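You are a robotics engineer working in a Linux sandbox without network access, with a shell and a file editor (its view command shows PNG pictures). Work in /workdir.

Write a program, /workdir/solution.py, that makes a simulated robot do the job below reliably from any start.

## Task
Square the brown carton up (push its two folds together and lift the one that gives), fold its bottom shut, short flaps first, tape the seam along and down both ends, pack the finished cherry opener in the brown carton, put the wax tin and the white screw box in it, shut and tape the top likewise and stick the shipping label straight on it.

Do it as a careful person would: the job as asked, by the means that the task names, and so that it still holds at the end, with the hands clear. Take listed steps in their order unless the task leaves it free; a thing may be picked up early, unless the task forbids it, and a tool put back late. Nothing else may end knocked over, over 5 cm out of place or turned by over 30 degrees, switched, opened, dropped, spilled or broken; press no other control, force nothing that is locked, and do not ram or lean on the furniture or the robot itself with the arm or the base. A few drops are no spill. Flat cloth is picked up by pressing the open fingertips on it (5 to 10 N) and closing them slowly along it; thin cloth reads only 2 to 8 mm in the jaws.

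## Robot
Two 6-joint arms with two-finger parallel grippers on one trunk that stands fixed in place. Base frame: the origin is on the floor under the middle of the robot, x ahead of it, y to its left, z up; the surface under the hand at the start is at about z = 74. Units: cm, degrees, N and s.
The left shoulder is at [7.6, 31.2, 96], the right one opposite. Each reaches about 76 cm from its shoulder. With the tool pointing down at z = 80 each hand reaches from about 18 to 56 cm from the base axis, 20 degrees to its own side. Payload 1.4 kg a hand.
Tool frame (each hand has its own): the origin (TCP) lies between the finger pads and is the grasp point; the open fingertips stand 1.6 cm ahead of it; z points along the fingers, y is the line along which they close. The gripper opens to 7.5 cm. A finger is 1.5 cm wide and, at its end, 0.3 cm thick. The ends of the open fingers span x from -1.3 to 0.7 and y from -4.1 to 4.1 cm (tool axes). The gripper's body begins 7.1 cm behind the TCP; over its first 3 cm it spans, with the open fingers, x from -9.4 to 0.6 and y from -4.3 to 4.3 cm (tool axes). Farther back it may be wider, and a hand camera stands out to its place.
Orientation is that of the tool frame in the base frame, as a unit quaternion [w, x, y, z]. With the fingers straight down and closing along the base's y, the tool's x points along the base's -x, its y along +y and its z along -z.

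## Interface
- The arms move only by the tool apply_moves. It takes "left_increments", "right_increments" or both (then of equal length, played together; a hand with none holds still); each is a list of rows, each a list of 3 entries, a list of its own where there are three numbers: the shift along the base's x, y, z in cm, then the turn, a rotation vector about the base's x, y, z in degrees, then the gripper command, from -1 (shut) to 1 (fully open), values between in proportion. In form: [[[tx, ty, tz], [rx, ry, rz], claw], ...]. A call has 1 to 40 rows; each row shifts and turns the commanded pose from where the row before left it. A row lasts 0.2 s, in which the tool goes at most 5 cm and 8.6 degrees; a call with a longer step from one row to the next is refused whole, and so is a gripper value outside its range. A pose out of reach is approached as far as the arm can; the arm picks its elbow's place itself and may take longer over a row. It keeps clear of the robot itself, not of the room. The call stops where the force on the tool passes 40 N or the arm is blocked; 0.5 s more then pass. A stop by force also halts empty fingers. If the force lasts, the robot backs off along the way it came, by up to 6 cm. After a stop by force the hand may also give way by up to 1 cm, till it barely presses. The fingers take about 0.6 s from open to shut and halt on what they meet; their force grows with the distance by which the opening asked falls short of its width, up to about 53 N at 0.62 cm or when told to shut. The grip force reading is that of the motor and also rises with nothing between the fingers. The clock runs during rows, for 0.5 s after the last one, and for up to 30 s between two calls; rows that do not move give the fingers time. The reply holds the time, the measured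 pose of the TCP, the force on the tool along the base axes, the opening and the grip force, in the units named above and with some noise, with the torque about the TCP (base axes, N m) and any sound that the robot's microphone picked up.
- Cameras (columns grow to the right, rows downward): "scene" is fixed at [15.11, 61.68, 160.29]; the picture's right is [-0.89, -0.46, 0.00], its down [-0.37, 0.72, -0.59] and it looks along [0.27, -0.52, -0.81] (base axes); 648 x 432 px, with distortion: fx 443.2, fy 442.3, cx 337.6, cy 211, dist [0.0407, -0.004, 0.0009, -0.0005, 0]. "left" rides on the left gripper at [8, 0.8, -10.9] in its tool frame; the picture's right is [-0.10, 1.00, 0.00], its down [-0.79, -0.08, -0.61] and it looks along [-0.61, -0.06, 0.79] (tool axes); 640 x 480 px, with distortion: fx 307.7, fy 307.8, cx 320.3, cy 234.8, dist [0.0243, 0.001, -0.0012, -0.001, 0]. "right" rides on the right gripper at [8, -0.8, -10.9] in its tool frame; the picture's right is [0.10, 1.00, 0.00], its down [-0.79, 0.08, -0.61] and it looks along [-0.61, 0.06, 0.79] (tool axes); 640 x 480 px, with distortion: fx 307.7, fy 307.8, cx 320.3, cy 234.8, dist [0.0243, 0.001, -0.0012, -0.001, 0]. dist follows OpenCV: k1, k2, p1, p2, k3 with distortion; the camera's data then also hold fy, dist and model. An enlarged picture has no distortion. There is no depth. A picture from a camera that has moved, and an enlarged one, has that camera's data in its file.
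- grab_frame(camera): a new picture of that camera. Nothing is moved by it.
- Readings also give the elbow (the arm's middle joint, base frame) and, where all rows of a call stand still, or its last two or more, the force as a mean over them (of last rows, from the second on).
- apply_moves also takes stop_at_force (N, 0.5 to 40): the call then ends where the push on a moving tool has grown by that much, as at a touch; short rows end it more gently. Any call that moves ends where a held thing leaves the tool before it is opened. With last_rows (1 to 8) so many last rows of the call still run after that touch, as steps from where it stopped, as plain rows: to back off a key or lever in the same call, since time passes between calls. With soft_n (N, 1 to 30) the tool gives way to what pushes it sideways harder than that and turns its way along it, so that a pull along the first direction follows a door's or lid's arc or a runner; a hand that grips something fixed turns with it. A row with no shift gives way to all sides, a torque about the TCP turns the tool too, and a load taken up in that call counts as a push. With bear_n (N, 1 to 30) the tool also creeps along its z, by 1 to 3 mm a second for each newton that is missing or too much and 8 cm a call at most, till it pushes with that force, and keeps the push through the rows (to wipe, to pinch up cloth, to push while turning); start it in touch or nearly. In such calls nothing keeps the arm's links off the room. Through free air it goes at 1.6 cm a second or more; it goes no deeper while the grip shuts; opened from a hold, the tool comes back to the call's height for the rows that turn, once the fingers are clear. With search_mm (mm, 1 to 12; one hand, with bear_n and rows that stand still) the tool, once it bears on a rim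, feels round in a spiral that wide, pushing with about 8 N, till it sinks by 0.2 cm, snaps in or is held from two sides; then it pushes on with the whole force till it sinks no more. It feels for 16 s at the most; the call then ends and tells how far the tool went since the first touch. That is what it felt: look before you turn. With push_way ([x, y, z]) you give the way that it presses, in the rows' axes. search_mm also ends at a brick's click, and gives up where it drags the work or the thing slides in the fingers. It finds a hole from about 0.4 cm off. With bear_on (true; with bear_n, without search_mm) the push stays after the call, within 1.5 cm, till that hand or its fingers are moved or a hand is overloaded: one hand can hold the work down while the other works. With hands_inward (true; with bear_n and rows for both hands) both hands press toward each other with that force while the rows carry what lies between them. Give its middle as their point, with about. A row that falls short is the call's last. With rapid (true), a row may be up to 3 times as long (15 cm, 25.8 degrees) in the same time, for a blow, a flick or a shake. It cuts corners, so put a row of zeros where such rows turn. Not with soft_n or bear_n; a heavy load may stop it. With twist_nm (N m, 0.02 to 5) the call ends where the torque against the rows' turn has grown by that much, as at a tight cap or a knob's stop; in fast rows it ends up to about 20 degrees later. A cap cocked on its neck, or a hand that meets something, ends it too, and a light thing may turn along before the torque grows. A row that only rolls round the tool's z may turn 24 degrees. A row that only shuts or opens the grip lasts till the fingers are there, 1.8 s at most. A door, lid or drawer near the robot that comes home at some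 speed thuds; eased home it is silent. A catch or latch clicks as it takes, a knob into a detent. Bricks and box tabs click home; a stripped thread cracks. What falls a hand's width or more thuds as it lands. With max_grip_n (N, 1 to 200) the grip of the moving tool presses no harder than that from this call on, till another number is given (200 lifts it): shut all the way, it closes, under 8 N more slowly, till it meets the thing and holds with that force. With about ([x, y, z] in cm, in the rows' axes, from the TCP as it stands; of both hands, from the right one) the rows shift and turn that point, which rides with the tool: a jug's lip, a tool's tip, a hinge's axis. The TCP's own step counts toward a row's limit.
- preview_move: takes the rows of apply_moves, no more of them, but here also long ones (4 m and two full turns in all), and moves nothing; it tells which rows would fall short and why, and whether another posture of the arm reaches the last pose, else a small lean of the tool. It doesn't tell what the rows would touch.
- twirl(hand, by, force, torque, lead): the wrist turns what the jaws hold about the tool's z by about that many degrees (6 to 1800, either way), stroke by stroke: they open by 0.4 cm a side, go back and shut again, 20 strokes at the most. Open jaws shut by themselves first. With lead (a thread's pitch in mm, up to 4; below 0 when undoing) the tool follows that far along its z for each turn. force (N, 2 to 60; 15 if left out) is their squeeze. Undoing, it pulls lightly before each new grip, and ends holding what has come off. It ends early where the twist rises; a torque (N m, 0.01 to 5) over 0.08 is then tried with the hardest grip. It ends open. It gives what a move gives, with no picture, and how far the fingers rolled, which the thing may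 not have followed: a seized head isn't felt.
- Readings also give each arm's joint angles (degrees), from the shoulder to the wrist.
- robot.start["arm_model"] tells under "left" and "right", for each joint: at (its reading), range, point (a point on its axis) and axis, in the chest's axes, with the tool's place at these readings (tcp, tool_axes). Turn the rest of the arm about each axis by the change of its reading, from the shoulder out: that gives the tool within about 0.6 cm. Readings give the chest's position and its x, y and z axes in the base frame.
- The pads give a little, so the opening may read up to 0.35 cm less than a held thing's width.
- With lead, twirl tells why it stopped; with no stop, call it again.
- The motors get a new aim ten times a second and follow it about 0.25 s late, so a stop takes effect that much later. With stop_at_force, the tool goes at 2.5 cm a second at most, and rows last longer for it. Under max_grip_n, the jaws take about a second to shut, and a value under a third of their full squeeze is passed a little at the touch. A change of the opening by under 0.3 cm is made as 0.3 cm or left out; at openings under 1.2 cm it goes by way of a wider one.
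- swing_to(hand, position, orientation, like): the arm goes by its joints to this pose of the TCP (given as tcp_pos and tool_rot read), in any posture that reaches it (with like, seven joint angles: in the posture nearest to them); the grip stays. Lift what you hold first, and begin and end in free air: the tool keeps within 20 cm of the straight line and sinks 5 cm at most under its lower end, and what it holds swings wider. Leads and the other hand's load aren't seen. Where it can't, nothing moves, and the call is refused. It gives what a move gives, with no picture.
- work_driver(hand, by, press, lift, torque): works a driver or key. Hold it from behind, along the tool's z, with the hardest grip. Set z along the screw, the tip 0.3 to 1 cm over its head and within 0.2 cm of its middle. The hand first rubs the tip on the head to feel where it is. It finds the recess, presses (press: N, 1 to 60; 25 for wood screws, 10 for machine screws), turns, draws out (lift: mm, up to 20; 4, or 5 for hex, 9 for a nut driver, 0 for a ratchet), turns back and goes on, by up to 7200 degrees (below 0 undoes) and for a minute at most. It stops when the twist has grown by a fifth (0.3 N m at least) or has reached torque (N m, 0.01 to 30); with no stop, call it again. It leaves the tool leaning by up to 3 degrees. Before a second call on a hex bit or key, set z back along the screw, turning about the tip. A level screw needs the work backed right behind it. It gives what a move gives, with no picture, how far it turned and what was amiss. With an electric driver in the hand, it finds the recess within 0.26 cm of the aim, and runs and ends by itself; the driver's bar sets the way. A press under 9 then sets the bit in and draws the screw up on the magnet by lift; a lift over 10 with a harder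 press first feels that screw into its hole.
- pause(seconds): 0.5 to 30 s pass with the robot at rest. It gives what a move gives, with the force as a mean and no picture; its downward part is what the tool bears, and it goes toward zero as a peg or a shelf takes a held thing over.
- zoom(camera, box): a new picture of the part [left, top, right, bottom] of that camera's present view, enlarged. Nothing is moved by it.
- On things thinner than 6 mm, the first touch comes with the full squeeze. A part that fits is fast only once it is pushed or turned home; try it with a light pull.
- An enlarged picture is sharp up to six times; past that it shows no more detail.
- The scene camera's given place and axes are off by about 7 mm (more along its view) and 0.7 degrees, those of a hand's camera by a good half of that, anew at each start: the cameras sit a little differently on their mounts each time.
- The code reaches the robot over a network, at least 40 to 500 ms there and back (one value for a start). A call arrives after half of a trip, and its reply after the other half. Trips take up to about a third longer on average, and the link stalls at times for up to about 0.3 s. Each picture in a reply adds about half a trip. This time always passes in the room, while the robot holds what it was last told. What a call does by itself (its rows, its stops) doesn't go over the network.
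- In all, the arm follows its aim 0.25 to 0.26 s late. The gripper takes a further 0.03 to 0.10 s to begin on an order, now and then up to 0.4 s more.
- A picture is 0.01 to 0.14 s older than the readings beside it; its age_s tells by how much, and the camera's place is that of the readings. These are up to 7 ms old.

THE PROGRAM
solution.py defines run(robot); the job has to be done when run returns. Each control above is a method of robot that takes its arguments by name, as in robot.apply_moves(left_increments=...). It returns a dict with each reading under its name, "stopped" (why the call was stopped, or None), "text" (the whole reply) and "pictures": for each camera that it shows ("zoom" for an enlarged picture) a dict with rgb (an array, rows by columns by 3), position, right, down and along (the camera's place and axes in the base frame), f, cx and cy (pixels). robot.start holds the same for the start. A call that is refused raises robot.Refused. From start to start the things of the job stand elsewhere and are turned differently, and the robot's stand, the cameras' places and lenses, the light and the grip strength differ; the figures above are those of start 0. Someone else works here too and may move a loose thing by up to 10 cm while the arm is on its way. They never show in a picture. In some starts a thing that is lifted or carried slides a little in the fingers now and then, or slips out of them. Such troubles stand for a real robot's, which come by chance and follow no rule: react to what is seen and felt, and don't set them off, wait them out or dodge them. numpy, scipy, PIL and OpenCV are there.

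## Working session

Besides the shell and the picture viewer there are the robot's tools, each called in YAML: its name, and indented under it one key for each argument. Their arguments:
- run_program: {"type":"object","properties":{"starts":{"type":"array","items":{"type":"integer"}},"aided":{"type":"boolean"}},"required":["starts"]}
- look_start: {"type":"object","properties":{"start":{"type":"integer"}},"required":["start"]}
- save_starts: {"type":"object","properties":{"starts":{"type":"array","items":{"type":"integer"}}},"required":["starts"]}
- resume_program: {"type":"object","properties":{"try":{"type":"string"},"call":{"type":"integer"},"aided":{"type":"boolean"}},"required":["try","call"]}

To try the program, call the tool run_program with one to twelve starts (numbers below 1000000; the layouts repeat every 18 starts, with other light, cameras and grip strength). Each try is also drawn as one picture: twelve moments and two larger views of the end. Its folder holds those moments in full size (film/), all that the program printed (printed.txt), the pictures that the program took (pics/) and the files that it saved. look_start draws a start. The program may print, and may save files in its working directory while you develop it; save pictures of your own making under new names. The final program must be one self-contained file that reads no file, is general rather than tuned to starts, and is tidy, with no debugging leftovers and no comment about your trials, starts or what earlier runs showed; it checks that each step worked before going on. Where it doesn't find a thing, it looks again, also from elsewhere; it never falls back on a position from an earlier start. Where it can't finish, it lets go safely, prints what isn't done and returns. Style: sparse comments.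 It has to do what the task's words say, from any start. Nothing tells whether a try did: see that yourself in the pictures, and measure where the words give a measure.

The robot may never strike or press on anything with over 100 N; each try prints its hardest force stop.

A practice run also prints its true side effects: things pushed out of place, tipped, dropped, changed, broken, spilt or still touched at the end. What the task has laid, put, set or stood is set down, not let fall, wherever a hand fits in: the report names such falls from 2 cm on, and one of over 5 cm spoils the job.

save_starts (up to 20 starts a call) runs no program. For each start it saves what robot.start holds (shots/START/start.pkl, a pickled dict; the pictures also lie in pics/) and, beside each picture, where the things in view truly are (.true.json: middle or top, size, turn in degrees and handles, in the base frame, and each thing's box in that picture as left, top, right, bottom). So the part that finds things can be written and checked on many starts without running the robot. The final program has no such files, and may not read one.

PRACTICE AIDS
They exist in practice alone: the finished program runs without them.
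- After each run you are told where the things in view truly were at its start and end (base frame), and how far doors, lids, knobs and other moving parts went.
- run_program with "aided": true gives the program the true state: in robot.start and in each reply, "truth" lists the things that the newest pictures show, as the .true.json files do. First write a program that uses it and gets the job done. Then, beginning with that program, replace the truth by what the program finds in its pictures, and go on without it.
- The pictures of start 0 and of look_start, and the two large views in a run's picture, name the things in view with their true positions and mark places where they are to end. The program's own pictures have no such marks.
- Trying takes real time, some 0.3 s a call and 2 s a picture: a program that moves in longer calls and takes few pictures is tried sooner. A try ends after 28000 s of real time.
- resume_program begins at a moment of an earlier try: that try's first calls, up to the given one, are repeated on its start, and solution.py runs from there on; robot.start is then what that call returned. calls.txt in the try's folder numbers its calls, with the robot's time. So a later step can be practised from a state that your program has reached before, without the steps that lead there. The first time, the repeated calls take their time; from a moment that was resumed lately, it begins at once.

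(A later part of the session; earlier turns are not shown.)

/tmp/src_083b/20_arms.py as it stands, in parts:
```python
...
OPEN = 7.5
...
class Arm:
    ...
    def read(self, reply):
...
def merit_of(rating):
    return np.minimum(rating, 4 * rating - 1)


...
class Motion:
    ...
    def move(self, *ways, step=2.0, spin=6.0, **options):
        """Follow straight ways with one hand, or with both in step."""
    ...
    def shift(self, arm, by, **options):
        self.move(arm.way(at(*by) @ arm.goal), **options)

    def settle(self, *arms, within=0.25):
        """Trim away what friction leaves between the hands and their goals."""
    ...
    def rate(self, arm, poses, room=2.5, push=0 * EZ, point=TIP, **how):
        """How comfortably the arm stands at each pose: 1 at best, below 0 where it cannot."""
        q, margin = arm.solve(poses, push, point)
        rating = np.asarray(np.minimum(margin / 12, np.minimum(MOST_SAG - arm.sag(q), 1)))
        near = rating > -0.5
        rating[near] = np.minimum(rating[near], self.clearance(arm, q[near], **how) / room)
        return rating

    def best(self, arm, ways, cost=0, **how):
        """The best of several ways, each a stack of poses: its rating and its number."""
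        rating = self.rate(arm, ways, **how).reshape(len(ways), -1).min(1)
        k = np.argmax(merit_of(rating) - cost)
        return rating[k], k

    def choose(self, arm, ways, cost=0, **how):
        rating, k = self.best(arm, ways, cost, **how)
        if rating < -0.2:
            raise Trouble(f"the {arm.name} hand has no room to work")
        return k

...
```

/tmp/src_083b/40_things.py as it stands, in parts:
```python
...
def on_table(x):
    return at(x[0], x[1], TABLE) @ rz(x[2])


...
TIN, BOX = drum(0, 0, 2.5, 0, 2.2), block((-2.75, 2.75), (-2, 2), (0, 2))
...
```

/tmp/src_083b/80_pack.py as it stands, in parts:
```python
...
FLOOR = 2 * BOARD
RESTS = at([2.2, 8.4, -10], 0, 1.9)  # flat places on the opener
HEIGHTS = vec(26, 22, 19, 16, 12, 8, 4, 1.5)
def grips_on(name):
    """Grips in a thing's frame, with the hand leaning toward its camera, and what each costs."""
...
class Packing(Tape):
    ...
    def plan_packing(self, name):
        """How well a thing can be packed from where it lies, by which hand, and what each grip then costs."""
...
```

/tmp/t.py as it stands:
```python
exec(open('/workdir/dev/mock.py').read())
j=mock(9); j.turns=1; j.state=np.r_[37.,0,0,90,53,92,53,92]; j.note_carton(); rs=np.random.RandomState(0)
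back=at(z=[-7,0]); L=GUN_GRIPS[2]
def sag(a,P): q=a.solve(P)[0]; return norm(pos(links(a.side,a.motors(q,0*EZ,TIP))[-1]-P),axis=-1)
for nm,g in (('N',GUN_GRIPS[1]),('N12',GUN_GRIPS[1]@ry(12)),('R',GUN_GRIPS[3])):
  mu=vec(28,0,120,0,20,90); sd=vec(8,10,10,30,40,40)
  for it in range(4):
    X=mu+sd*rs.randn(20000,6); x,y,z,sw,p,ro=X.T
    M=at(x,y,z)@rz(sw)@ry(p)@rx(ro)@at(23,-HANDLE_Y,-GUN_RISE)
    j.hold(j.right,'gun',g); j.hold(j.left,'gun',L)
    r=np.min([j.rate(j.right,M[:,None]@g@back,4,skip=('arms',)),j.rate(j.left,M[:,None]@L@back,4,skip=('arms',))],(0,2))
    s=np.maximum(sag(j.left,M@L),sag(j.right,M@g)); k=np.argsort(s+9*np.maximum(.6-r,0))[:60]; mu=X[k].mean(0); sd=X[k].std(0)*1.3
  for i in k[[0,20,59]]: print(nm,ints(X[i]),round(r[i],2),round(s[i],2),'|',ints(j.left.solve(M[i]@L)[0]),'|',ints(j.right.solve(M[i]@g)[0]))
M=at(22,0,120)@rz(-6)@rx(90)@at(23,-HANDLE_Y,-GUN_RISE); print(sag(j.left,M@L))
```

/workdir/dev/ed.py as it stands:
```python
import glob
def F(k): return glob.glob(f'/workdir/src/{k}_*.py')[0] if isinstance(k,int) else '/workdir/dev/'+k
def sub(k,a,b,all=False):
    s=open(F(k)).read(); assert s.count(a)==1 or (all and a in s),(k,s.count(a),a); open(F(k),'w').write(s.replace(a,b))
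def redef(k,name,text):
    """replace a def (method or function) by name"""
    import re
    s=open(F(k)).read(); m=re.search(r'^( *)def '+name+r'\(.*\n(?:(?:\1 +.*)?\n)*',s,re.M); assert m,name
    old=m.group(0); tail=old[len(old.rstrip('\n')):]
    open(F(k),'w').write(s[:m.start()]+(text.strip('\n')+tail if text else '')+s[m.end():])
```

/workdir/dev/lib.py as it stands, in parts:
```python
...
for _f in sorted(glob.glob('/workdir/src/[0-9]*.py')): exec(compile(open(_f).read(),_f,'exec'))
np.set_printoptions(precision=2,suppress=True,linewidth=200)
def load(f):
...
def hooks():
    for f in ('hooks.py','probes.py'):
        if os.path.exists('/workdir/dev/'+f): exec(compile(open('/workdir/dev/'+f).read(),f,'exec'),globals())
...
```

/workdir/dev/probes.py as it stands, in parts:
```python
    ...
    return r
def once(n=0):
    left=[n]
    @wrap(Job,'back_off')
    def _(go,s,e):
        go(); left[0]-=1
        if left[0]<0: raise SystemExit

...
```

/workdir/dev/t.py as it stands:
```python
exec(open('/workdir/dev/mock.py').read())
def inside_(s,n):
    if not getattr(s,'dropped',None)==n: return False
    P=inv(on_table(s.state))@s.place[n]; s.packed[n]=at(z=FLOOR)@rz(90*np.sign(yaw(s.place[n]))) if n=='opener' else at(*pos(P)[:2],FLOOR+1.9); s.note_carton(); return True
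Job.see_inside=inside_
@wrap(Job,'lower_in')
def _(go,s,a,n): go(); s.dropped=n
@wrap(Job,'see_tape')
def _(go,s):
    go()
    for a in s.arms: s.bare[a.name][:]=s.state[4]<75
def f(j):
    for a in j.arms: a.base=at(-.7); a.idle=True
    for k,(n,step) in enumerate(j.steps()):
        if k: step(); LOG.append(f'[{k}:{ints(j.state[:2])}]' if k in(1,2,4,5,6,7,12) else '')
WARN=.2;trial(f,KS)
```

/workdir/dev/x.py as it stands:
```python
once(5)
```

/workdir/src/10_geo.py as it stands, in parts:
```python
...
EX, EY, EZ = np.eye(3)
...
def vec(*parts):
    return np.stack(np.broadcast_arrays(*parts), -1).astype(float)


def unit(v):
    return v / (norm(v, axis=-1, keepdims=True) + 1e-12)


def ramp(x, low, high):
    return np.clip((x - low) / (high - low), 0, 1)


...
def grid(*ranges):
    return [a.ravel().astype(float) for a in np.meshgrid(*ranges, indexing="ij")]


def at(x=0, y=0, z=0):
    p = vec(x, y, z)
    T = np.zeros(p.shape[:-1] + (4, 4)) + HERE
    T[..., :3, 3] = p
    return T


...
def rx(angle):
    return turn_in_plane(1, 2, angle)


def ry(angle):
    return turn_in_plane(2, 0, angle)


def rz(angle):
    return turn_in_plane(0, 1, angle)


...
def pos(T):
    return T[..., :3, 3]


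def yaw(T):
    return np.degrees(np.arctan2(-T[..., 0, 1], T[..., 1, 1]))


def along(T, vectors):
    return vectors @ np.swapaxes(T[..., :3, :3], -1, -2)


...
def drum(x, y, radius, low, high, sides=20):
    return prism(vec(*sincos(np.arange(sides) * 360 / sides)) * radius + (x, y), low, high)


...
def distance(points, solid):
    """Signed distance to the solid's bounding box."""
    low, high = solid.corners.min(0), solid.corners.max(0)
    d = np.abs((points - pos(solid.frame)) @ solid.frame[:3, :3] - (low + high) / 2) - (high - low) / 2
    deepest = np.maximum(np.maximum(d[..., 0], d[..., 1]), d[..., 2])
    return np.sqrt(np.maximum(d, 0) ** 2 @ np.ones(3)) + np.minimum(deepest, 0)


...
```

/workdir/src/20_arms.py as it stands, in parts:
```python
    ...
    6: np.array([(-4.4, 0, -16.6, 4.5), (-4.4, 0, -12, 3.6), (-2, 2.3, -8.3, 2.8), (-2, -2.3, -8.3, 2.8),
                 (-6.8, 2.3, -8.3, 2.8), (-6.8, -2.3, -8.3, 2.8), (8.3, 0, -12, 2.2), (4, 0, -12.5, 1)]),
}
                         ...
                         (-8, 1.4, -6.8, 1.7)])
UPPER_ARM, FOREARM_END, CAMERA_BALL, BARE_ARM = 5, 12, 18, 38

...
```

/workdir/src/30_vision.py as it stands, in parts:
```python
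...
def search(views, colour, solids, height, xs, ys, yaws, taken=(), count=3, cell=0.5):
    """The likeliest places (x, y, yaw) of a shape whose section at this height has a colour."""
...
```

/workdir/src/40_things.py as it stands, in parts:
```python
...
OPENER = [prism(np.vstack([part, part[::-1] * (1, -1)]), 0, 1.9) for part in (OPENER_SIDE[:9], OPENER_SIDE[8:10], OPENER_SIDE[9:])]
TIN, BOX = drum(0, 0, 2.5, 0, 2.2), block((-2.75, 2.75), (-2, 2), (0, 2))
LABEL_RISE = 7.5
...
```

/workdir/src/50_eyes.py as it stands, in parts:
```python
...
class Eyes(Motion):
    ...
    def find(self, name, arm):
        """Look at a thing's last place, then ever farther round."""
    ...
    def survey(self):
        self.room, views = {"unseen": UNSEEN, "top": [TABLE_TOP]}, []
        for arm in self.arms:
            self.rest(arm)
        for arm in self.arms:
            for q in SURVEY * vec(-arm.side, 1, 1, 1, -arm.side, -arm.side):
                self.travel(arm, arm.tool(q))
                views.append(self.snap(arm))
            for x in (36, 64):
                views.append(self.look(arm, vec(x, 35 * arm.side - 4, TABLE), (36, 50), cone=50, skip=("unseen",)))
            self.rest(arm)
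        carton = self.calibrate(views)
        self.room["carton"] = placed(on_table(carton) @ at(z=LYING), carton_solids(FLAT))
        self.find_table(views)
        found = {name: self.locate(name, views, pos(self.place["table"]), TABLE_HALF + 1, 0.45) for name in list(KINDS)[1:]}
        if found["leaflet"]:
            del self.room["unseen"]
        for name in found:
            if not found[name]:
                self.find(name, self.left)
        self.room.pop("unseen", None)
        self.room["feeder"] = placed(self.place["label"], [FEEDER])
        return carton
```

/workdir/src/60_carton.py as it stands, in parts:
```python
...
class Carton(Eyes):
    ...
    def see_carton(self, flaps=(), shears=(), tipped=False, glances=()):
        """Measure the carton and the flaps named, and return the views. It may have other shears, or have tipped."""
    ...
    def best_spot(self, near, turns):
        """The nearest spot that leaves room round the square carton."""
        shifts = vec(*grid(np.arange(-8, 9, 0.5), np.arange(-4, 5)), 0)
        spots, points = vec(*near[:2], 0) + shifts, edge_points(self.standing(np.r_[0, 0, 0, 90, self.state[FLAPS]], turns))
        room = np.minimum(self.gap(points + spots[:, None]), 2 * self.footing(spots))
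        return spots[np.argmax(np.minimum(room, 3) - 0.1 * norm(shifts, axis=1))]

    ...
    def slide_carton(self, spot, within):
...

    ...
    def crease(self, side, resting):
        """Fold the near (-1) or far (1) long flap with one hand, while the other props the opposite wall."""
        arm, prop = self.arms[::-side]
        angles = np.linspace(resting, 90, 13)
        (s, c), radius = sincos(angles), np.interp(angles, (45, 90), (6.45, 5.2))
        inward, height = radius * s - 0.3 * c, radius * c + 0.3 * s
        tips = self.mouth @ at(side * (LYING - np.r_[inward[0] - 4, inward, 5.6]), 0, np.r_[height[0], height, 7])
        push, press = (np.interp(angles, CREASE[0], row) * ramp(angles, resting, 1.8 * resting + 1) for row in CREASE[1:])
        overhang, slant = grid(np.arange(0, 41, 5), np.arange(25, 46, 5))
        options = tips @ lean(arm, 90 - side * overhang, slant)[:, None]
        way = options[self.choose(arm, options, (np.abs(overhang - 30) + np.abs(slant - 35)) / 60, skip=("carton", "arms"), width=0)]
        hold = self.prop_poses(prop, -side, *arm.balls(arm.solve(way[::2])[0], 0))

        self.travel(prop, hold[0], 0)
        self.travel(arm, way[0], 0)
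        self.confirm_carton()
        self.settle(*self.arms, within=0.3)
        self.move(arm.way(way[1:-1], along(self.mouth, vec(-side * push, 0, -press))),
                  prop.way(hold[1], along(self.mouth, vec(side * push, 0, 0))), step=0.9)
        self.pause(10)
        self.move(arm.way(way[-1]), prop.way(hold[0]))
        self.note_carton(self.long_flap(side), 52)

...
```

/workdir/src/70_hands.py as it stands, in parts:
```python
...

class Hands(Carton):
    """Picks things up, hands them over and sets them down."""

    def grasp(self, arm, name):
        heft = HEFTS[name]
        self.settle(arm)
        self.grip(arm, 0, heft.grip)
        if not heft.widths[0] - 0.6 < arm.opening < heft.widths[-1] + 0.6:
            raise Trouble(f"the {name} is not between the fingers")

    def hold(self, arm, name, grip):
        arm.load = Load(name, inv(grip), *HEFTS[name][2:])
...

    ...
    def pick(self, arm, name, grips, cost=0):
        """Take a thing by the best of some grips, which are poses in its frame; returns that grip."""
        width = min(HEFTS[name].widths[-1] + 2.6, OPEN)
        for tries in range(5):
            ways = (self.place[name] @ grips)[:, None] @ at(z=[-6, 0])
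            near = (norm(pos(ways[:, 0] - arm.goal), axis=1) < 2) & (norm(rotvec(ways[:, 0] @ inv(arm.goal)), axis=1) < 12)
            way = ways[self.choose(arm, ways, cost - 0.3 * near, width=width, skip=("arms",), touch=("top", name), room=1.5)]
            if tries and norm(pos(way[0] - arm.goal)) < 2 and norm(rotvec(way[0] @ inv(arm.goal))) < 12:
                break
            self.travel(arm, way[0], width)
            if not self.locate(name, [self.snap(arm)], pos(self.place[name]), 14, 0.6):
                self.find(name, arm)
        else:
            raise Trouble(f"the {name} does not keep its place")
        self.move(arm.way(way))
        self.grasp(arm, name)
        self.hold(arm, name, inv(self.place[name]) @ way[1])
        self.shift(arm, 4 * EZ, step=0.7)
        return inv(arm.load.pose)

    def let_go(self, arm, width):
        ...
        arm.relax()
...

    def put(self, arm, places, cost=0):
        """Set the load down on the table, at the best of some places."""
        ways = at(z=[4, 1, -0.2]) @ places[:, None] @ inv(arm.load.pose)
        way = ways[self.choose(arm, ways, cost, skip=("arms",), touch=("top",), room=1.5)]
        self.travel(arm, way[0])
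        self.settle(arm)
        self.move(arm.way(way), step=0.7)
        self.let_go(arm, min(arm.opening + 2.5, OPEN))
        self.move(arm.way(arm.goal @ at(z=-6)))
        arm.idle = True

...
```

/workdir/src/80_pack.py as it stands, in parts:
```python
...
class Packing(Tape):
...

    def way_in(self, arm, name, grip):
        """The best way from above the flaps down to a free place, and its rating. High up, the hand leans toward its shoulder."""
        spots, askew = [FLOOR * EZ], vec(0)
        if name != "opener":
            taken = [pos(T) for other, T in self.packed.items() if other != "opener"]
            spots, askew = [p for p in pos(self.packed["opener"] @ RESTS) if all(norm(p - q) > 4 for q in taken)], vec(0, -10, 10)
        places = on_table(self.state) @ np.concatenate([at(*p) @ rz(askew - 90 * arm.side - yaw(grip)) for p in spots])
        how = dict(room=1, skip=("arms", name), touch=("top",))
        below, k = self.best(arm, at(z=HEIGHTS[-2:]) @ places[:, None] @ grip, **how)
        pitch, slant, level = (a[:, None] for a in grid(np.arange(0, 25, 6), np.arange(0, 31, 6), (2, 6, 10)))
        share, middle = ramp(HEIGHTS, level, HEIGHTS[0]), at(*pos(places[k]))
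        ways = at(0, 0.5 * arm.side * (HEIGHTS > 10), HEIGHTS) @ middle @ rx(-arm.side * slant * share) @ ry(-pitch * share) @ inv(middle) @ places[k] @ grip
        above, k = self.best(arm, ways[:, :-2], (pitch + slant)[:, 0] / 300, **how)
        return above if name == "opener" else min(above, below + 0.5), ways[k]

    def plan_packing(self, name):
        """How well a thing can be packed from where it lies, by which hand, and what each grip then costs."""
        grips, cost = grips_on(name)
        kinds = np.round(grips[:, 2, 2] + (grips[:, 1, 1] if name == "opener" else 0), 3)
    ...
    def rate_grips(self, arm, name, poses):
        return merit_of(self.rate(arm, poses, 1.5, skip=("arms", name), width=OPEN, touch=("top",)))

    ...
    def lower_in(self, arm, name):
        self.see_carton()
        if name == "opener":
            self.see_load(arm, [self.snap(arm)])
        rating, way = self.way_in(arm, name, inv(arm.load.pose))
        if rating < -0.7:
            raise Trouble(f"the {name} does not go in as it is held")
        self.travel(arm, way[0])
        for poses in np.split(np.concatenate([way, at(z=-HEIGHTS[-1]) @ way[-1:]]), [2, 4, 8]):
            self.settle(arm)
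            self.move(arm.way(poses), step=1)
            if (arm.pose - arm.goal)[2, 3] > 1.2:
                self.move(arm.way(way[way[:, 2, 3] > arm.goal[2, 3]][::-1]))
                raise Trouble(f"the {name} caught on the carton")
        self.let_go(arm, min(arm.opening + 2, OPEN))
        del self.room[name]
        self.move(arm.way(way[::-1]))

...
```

```bash
cd /workdir && cat > /tmp/e1.py <<'EOF'
exec(open('/workdir/dev/ed.py').read())
sub(20,'(8.3, 0, -12, 2.2), (4, 0, -12.5, 1)]),','(8.3, 0, -12, 2.2), (5, 0, -12.7, 1.5), (2.2, 0, -12.7, 1.5)]),')
sub(20,'= 5, 12, 18, 38','= 5, 12, 18, 39')
sub(60,'''        overhang, slant = grid(np.arange(0, 41, 5), np.arange(25, 46, 5))
''','''        forces = along(self.mouth, vec(-side * np.pad(push, 1), 0, -np.pad(press, 1)))
        overhang, slant = grid(np.arange(0, 41, 5), np.arange(25, 46, 5))
''')
sub(60,'''        way = options[self.choose(arm, options, (np.abs(overhang - 30) + np.abs(slant - 35)) / 60, skip=("carton", "arms"), width=0)]
''','''        cost = (np.abs(overhang - 30) + np.abs(slant - 35)) / 60
        way = options[self.choose(arm, options, cost, push=forces, skip=("carton", "arms"), width=0)]
''')
sub(60,'''        self.move(arm.way(way[1:-1], along(self.mouth, vec(-side * push, 0, -press))),
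                  prop.way(hold[1], along(self.mouth, vec(side * push, 0, 0))), step=0.9)''','''        self.move(arm.way(way[1:-1], forces[1:-1]), prop.way(hold[1], forces[1:-1] * (-1, -1, 0)), step=0.9)''')
redef(80,'way_in','''
    def way_in(self, arm, name, grip):
        """The best way from above the flaps down to a free place, and its rating. High up, the hand leans toward its shoulder."""
        spots, askew = [FLOOR * EZ], vec(0)
        if name != "opener":
            spots, askew = pos(self.packed["opener"] @ RESTS), vec(0, -10, 10)
        if "tin" in self.packed:
            tin = pos(self.packed["tin"])
            spots = [p for p in spots if norm(p - tin) > 5.3] + [tin + TIN_HIGH * EZ]
        places = on_table(self.state) @ np.concatenate([at(*p) @ rz(askew - 90 * arm.side - yaw(grip)) for p in spots])
        how = dict(room=1, skip=("arms", name), touch=("top",))
        below, k = self.best(arm, at(z=HEIGHTS[-2:]) @ places[:, None] @ grip, places[:, 2, 3] / 4, **how)
        pitch, slant, level = (a[:, None] for a in grid(np.arange(0, 25, 6), np.arange(0, 31, 6), (2, 6, 10)))
        share, middle = ramp(HEIGHTS, level, HEIGHTS[0]), at(*pos(places[k]))
        ways = at(0, 0.5 * arm.side * (HEIGHTS > 10), HEIGHTS) @ middle @ rx(-arm.side * slant * share) @ ry(-pitch * share) @ inv(middle) @ places[k] @ grip
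        above, k = self.best(arm, ways[:, :-2], (pitch + slant)[:, 0] / 300, **how)
        return above if name == "opener" else min(above, below + 0.5), ways[k]
''')
sub(40,'TIN, BOX = drum(0, 0, 2.5, 0, 2.2),','TIN_HIGH = 2.2\nTIN, BOX = drum(0, 0, 2.5, 0, TIN_HIGH),')
sub(80,'''        for poses in np.split(np.concatenate([way, at(z=-HEIGHTS[-1]) @ way[-1:]]), [2, 4, 8]):''','''        for poses in np.split(way, [2, 4]):''')
sub(80,'''        self.let_go(arm, min(arm.opening + 2, OPEN))
        del''','''        self.settle(arm)
        self.shift(arm, -HEIGHTS[-1] * EZ, step=1)
        self.let_go(arm, min(arm.opening + 2, OPEN))
        del''')
sub('probes.py',"def once(n=0):","def once(n=0):")
sub('lib.py',"np.set_printoptions(precision=2","time.sleep=lambda t: None\nnp.set_printoptions(precision=2")
EOF
python3 /tmp/e1.py; time dev/both dev/t.py
```

```text
0 [1:37 -12] [2:35 -1]  [4:35 -1] [5:35 0] [6:40 -6] [7:37 -2] [12:40 6] | 1203s cpu32
1 [1:31 -1] carry0.2(self@1)(gun@0) [2:35 0]  [4:35 0] pick:r0.2(gun@1) [5:35 0] [6:35 0] [7:35 0] prop_poses:r0.0(leaflet@0) [12:36 6] | 1170s cpu38
2 [1:35 -6] [2:36 0]  [4:36 0] [5:36 0] [6:40 -6] [7:37 0] [12:42 2] | 1178s cpu36
3 [1:34 -10] carry0.1(joint@3 q3)(joint@7 q4) [2:34 -2]  [4:37 -2] [5:37 0] carry0.1(joint@0 q4)(self@10) [6:40 -6] [7:37 -2] [12:40 0] | 1242s cpu39
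4 [1:42 -9] [2:40 -6]  [4:37 -2] [5:37 0] [6:37 -6] [7:37 -2] [12:42 0] | 1274s cpu38
5 [1:37 -1] [2:37 -1]  [4:37 -1] [5:41 4] [6:37 3] [7:37 0] put:l0.2(top@2) [12:42 2] | 1208s cpu35
6 [1:35 -1] [2:37 -3]  [4:37 0] [5:37 0] [6:37 -6] [7:37 0] [12:42 2] | 1167s cpu34
7 [1:32 -5] [2:37 -3]  [4:37 0] [5:37 0] [6:37 -3] [7:37 0] pick:l-0.3(carton@0) [12:42 2] | 1204s cpu37
8 [1:32 -3] carry0.1(joint@7 q4)(self@0) [2:34 0]  [4:34 0] pick:r0.2(gun@1) [5:34 0] carry-0.0(joint@0 q4)(joint@3 q4) [6:34 0] [7:34 0] [12:38 6] | 1193s cpu37
9 [1:35 0] [2:35 0]  [4:35 0] [5:41 4] [6:37 0] [7:37 0] [12:42 2] | 1149s cpu33
10 [1:36 -16] [2:37 -4]  [4:37 -4] [5:34 -2] [6:40 -4] [7:37 -4] [12:42 0] | 1184s cpu39
11 [1:37 -7] [2:37 0]  [4:37 0] [5:37 0] [6:40 -6] [7:37 0] [12:42 2] | 1162s cpu31
12 [1:42 0] [2:40 3]  [4:37 0] [5:37 0] carry0.1(opener@10)(gun@10) [6:40 0] [7:37 0] [12:42 2] | 1165s cpu34
13 [1:36 -14] [2:40 -6]  [4:37 -2] [5:37 0] [6:40 -6] [7:37 -2] [12:42 0] | 1261s cpu38
14 [1:35 -7] [2:37 -6]  [4:37 0] [5:37 0] [6:40 -6] [7:37 0] [12:42 2] | 1169s cpu35
15 [1:37 0] [2:37 0]  [4:37 0] [5:41 4] [6:37 3] [7:37 0] put:l0.2(top@2) [12:42 2] | 1207s cpu35
16 [1:35 -1] [2:35 -1]  [4:35 -1] [5:35 -1] [6:37 -6] [7:37 0] [12:42 2] | 1112s cpu32
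17 [1:43 -3] [2:37 -6]  [4:37 0] [5:37 0] [6:40 -6] [7:37 0] [12:42 2] | 1182s cpu36
real	5m26.150s
user	10m17.003s
sys	0m15.450s
```

```bash
cd /workdir && cat > /tmp/e1.py <<'EOF'
exec(open('/workdir/dev/ed.py').read())
sub(80,'''        self.find(name, self.left)
        grips = grips_on(name)[0]
''','''        spot, grips = pos(self.find(name, self.left)), grips_on(name)[0]
        if min(distance(spot, solid) for solid in self.room["carton"]) < 11 and self.plan_packing(name)[0] < -0.5:
            self.see_carton()
            self.slide_carton(self.best_spot(self.state[:2] + 5 * unit(self.state[:2] - spot[:2]), self.turns), 1)
''')
EOF
python3 /tmp/e1.py; cat > dev/dg <<'EOF'
#!/usr/bin/env python3
"""dg [run]: anomalies only"""
import sys,glob,re,os
r=int(sys.argv[1]) if len(sys.argv)>1 else int(sorted(os.listdir('/workdir/runs'))[-1][:3])
for d in sorted(glob.glob(f'/workdir/runs/{r:03d}_*'),key=lambda d:int(re.findall(r'start(\d+)',d)[0])):
    print('---',d[14:]); step=''
    for l in open(d+'/printed.txt'):
        l=l.strip(); keep=True
        if not l: continue
        if l.startswith('==') and 'end' not in l[:7]: step=l.split()[1]; continue
        num=lambda p:[float(x) for x in re.search(p+r' \[([^\]]*)\]',l).group(1).split()] if re.search(p+r' \[([^\]]*)\]',l) else [0,0,0]
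        if ' see k' in l:
            m,n=re.search(r' m([\d.]+)/(\d+)',l).groups(); d_,e=num(' d'),num(r'\| e'); keep=float(m)<.76 or max(map(abs,d_[:2]))>4.5 or abs(d_[2])>9 or max(map(abs,e[:2]))>1.3 or abs(e[2])>3
        elif ' confirm' in l: keep=False
        elif ' load ' in l: keep=float(re.search(r' m([\d.]+)',l).group(1))<.55 or max(map(abs,num(r'\]')))>8 or max(map(abs,num(' e')))>1.5
        elif ' strip ' in l: keep=l.split()[-1].count('.')>3
        elif ' tape ' in l: keep=l.count('_') not in(0,18)
        elif ' locate ' in l: keep='False' in l or (',' in l and max(abs(float(x)) for x in l.split()[-1].split(',')[:2])>1.3)
        elif ' picked ' in l: keep=False
        elif ' packed ' in l: keep='tilt' in l and 'tilt 0' not in l
        elif l.startswith('found'): keep=any(abs(float(x))>2 for x in re.findall(r'(-?\d+\.\d),',l))
        elif re.match(r'#\d+ (rip, )?snap',l) and 'lay_strip' in l: keep=False
        elif '!! stopped' in l: l=re.sub(r'stopped in.*one ','',l)
        if keep: print(step,l[:170])
EOF
chmod +x dev/dg; dev/dg 83 | head -30; dev/py dev/t.py 7; python3 dev/build.py x.py
```

```text
--- 083_start0
4 #135 see k1 [38.3 -3.3 -1.7] 90 0 92 54 93 d [0.3 -0.3 -2.5] m0.69/3 | e [0.2 0.2 -0.3] 88 0 98 53 97 tilt 90
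5 #211 rip, rip send<move<rips<<lambda>
5 #229 see k1 [34.1 0.1 1.1] 88 90 90 90 90 d [-1.5 0.4 -0.1] m0.92/1 | e [-1.4 0.6 -0.4] 88 90 98 90 ? tilt 90
5 #244 rip, rip send<move<rips<<lambda>
5 #247 rip, rip send<move<rips<<lambda>
5 #258 strip right ...R.R..RRRRRRR
5 #291 see k1 [36.1 -0.2 1. ] 88 90 90 90 90 d [1.9 -0.4 -0. ] m0.65/81 | e [0.3 0.2 -0.5] 88 90 98 90 96 tilt 90
6 #295 see k1 [36.3 0.1 1.6] 88 0 -1 0 -1 d [0.2 0.3 0.5] m0.69/1 | e [0.5 0.6 0.1] 88 0 0 2 0 tilt 90
6 #327 see k-1 [40.4 -5.4 -0.3] 88 0 -1 0 -1 d [0.2 0.5 -0.3] m0.63/27 | e [0.3 0.3 -0.1] 88 0 0 1 1 tilt 90
7 #331 see k-1 [40.3 -5.3 -0.6] 88 0 0 1 -1 d [-0.2 0.1 -0.3] m0.71/1 | e [0.1 0.4 -0.4] 88 0 0 1 1 tilt 90
8 #385 stopped in row 5 (left hand): the held thing left the tool; the comman send<travel<lower_in<pack
8 #385 !! travel<lower_in<pack
8 #392 locate tin False
8 #394 locate tin False
8 #396 locate tin False
8 #422 packed [0.5 10.5 2.6] 0 [0.2 10. 4.1] yaw -37 tilt 180 age 0
11 #511 REACH send<move<crease<fold_long_flaps
11 #511 !! a pose was out of reach move<crease<fold_long_flaps
12 #577 rip, rip send<move<rips<<lambda>
12 #596 see k-1 [38.9 1.8 13.7] 89 90 90 90 90 d [-2.7 0.2 10. ] m0.66/27 | e [-2.9 0.2 8.8] 89 90 90 90 96 tilt 90
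12 #606 stopped in row 11 (right hand): the arm was blocked; the commanded pos snap send<move<rips<<lambda>
12 #606 !! move<rips<lay_strip<tape_seam
12 #614 see k-1 [41.8 2. 3.8] 89 90 90 90 90 d [2.9 0.2 -9.9] m0.93/1 | e [-0. 0.4 -1.2] 89 90 90 90 96 tilt 90
12 #670 see k-1 [42. 1.9 3.8] 88 90 90 90 90 d [0.2 -0. -0. ] m0.73/3 | e [0.1 0.3 -0.6] 89 90 91 90 96 tilt 90
13 #674 see k-1 [42. 2. 3.5] 88 90 90 90 90 d [0. 0. -0.3] m0.68/1 | e [0.1 0.3 -0.9] 89 90 91 90 96 tilt 90
13 #708 label True m0.87 [3.9 -0.2 0. ] 0.0 0
13 == end #708 t1441 cpu68
--- 083_start1
4 #127 see k1 [34.2 -0.2 -0.4] 89 58 92 52 92 d [0. 0. 0.] m0.55/486 | e [-0.8 0.4 4.8] 88 1 97 53 96 tilt 90
7 [1:32 -5] [2:37 -3]  [4:37 0] [5:37 0] [6:37 -3] [7:37 0] pick:l-0.3(carton@0) [12:42 2] | 1204s cpu37
2034 lines
```

```bash
cd /workdir && cat > /tmp/e1.py <<'EOF'
exec(open('/workdir/dev/ed.py').read())
sub(80,'''        return merit_of(self.rate(arm, poses, 1.5, skip=("arms", name), width=OPEN, touch=("top",)))''','''        ways = poses[..., None, :, :] @ APPROACH
        return merit_of(self.rate(arm, ways, 1.5, skip=("arms", name), width=OPEN, touch=("top",)).min(-1))''')
sub(70,'[:, None] @ at(z=[-6, 0])','[:, None] @ APPROACH')
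sub(70,'arm.goal @ at(z=-6)','arm.goal @ APPROACH[0]')
sub(70,'''}


class Hands''','''}
APPROACH = at(z=[-6, 0])


class Hands''')
sub('dg',"elif re.match(r'#\\d+ (rip, )?snap',l) and 'lay_strip' in l: keep=False","elif re.match(r'#\\d+ ((rip|snap),? )+send',l): keep=False")
EOF
python3 /tmp/e1.py; dev/py dev/t.py 7 & dev/py dev/t.py 1; wait; python3 dev/build.py x.py
```

```text
7 [1:32 -5] [2:37 -3]  [4:37 0] [5:37 0] [6:37 -3] [7:37 0] [12:42 2] | 1248s cpu39
1 [1:31 -1] carry0.2(self@1)(gun@0) [2:35 0]  [4:35 0] pick:r0.2(gun@1) [5:35 0] [6:35 0] [7:35 0] prop_poses:r0.0(leaflet@0) [12:36 6] | 1170s cpu39
2036 lines
```

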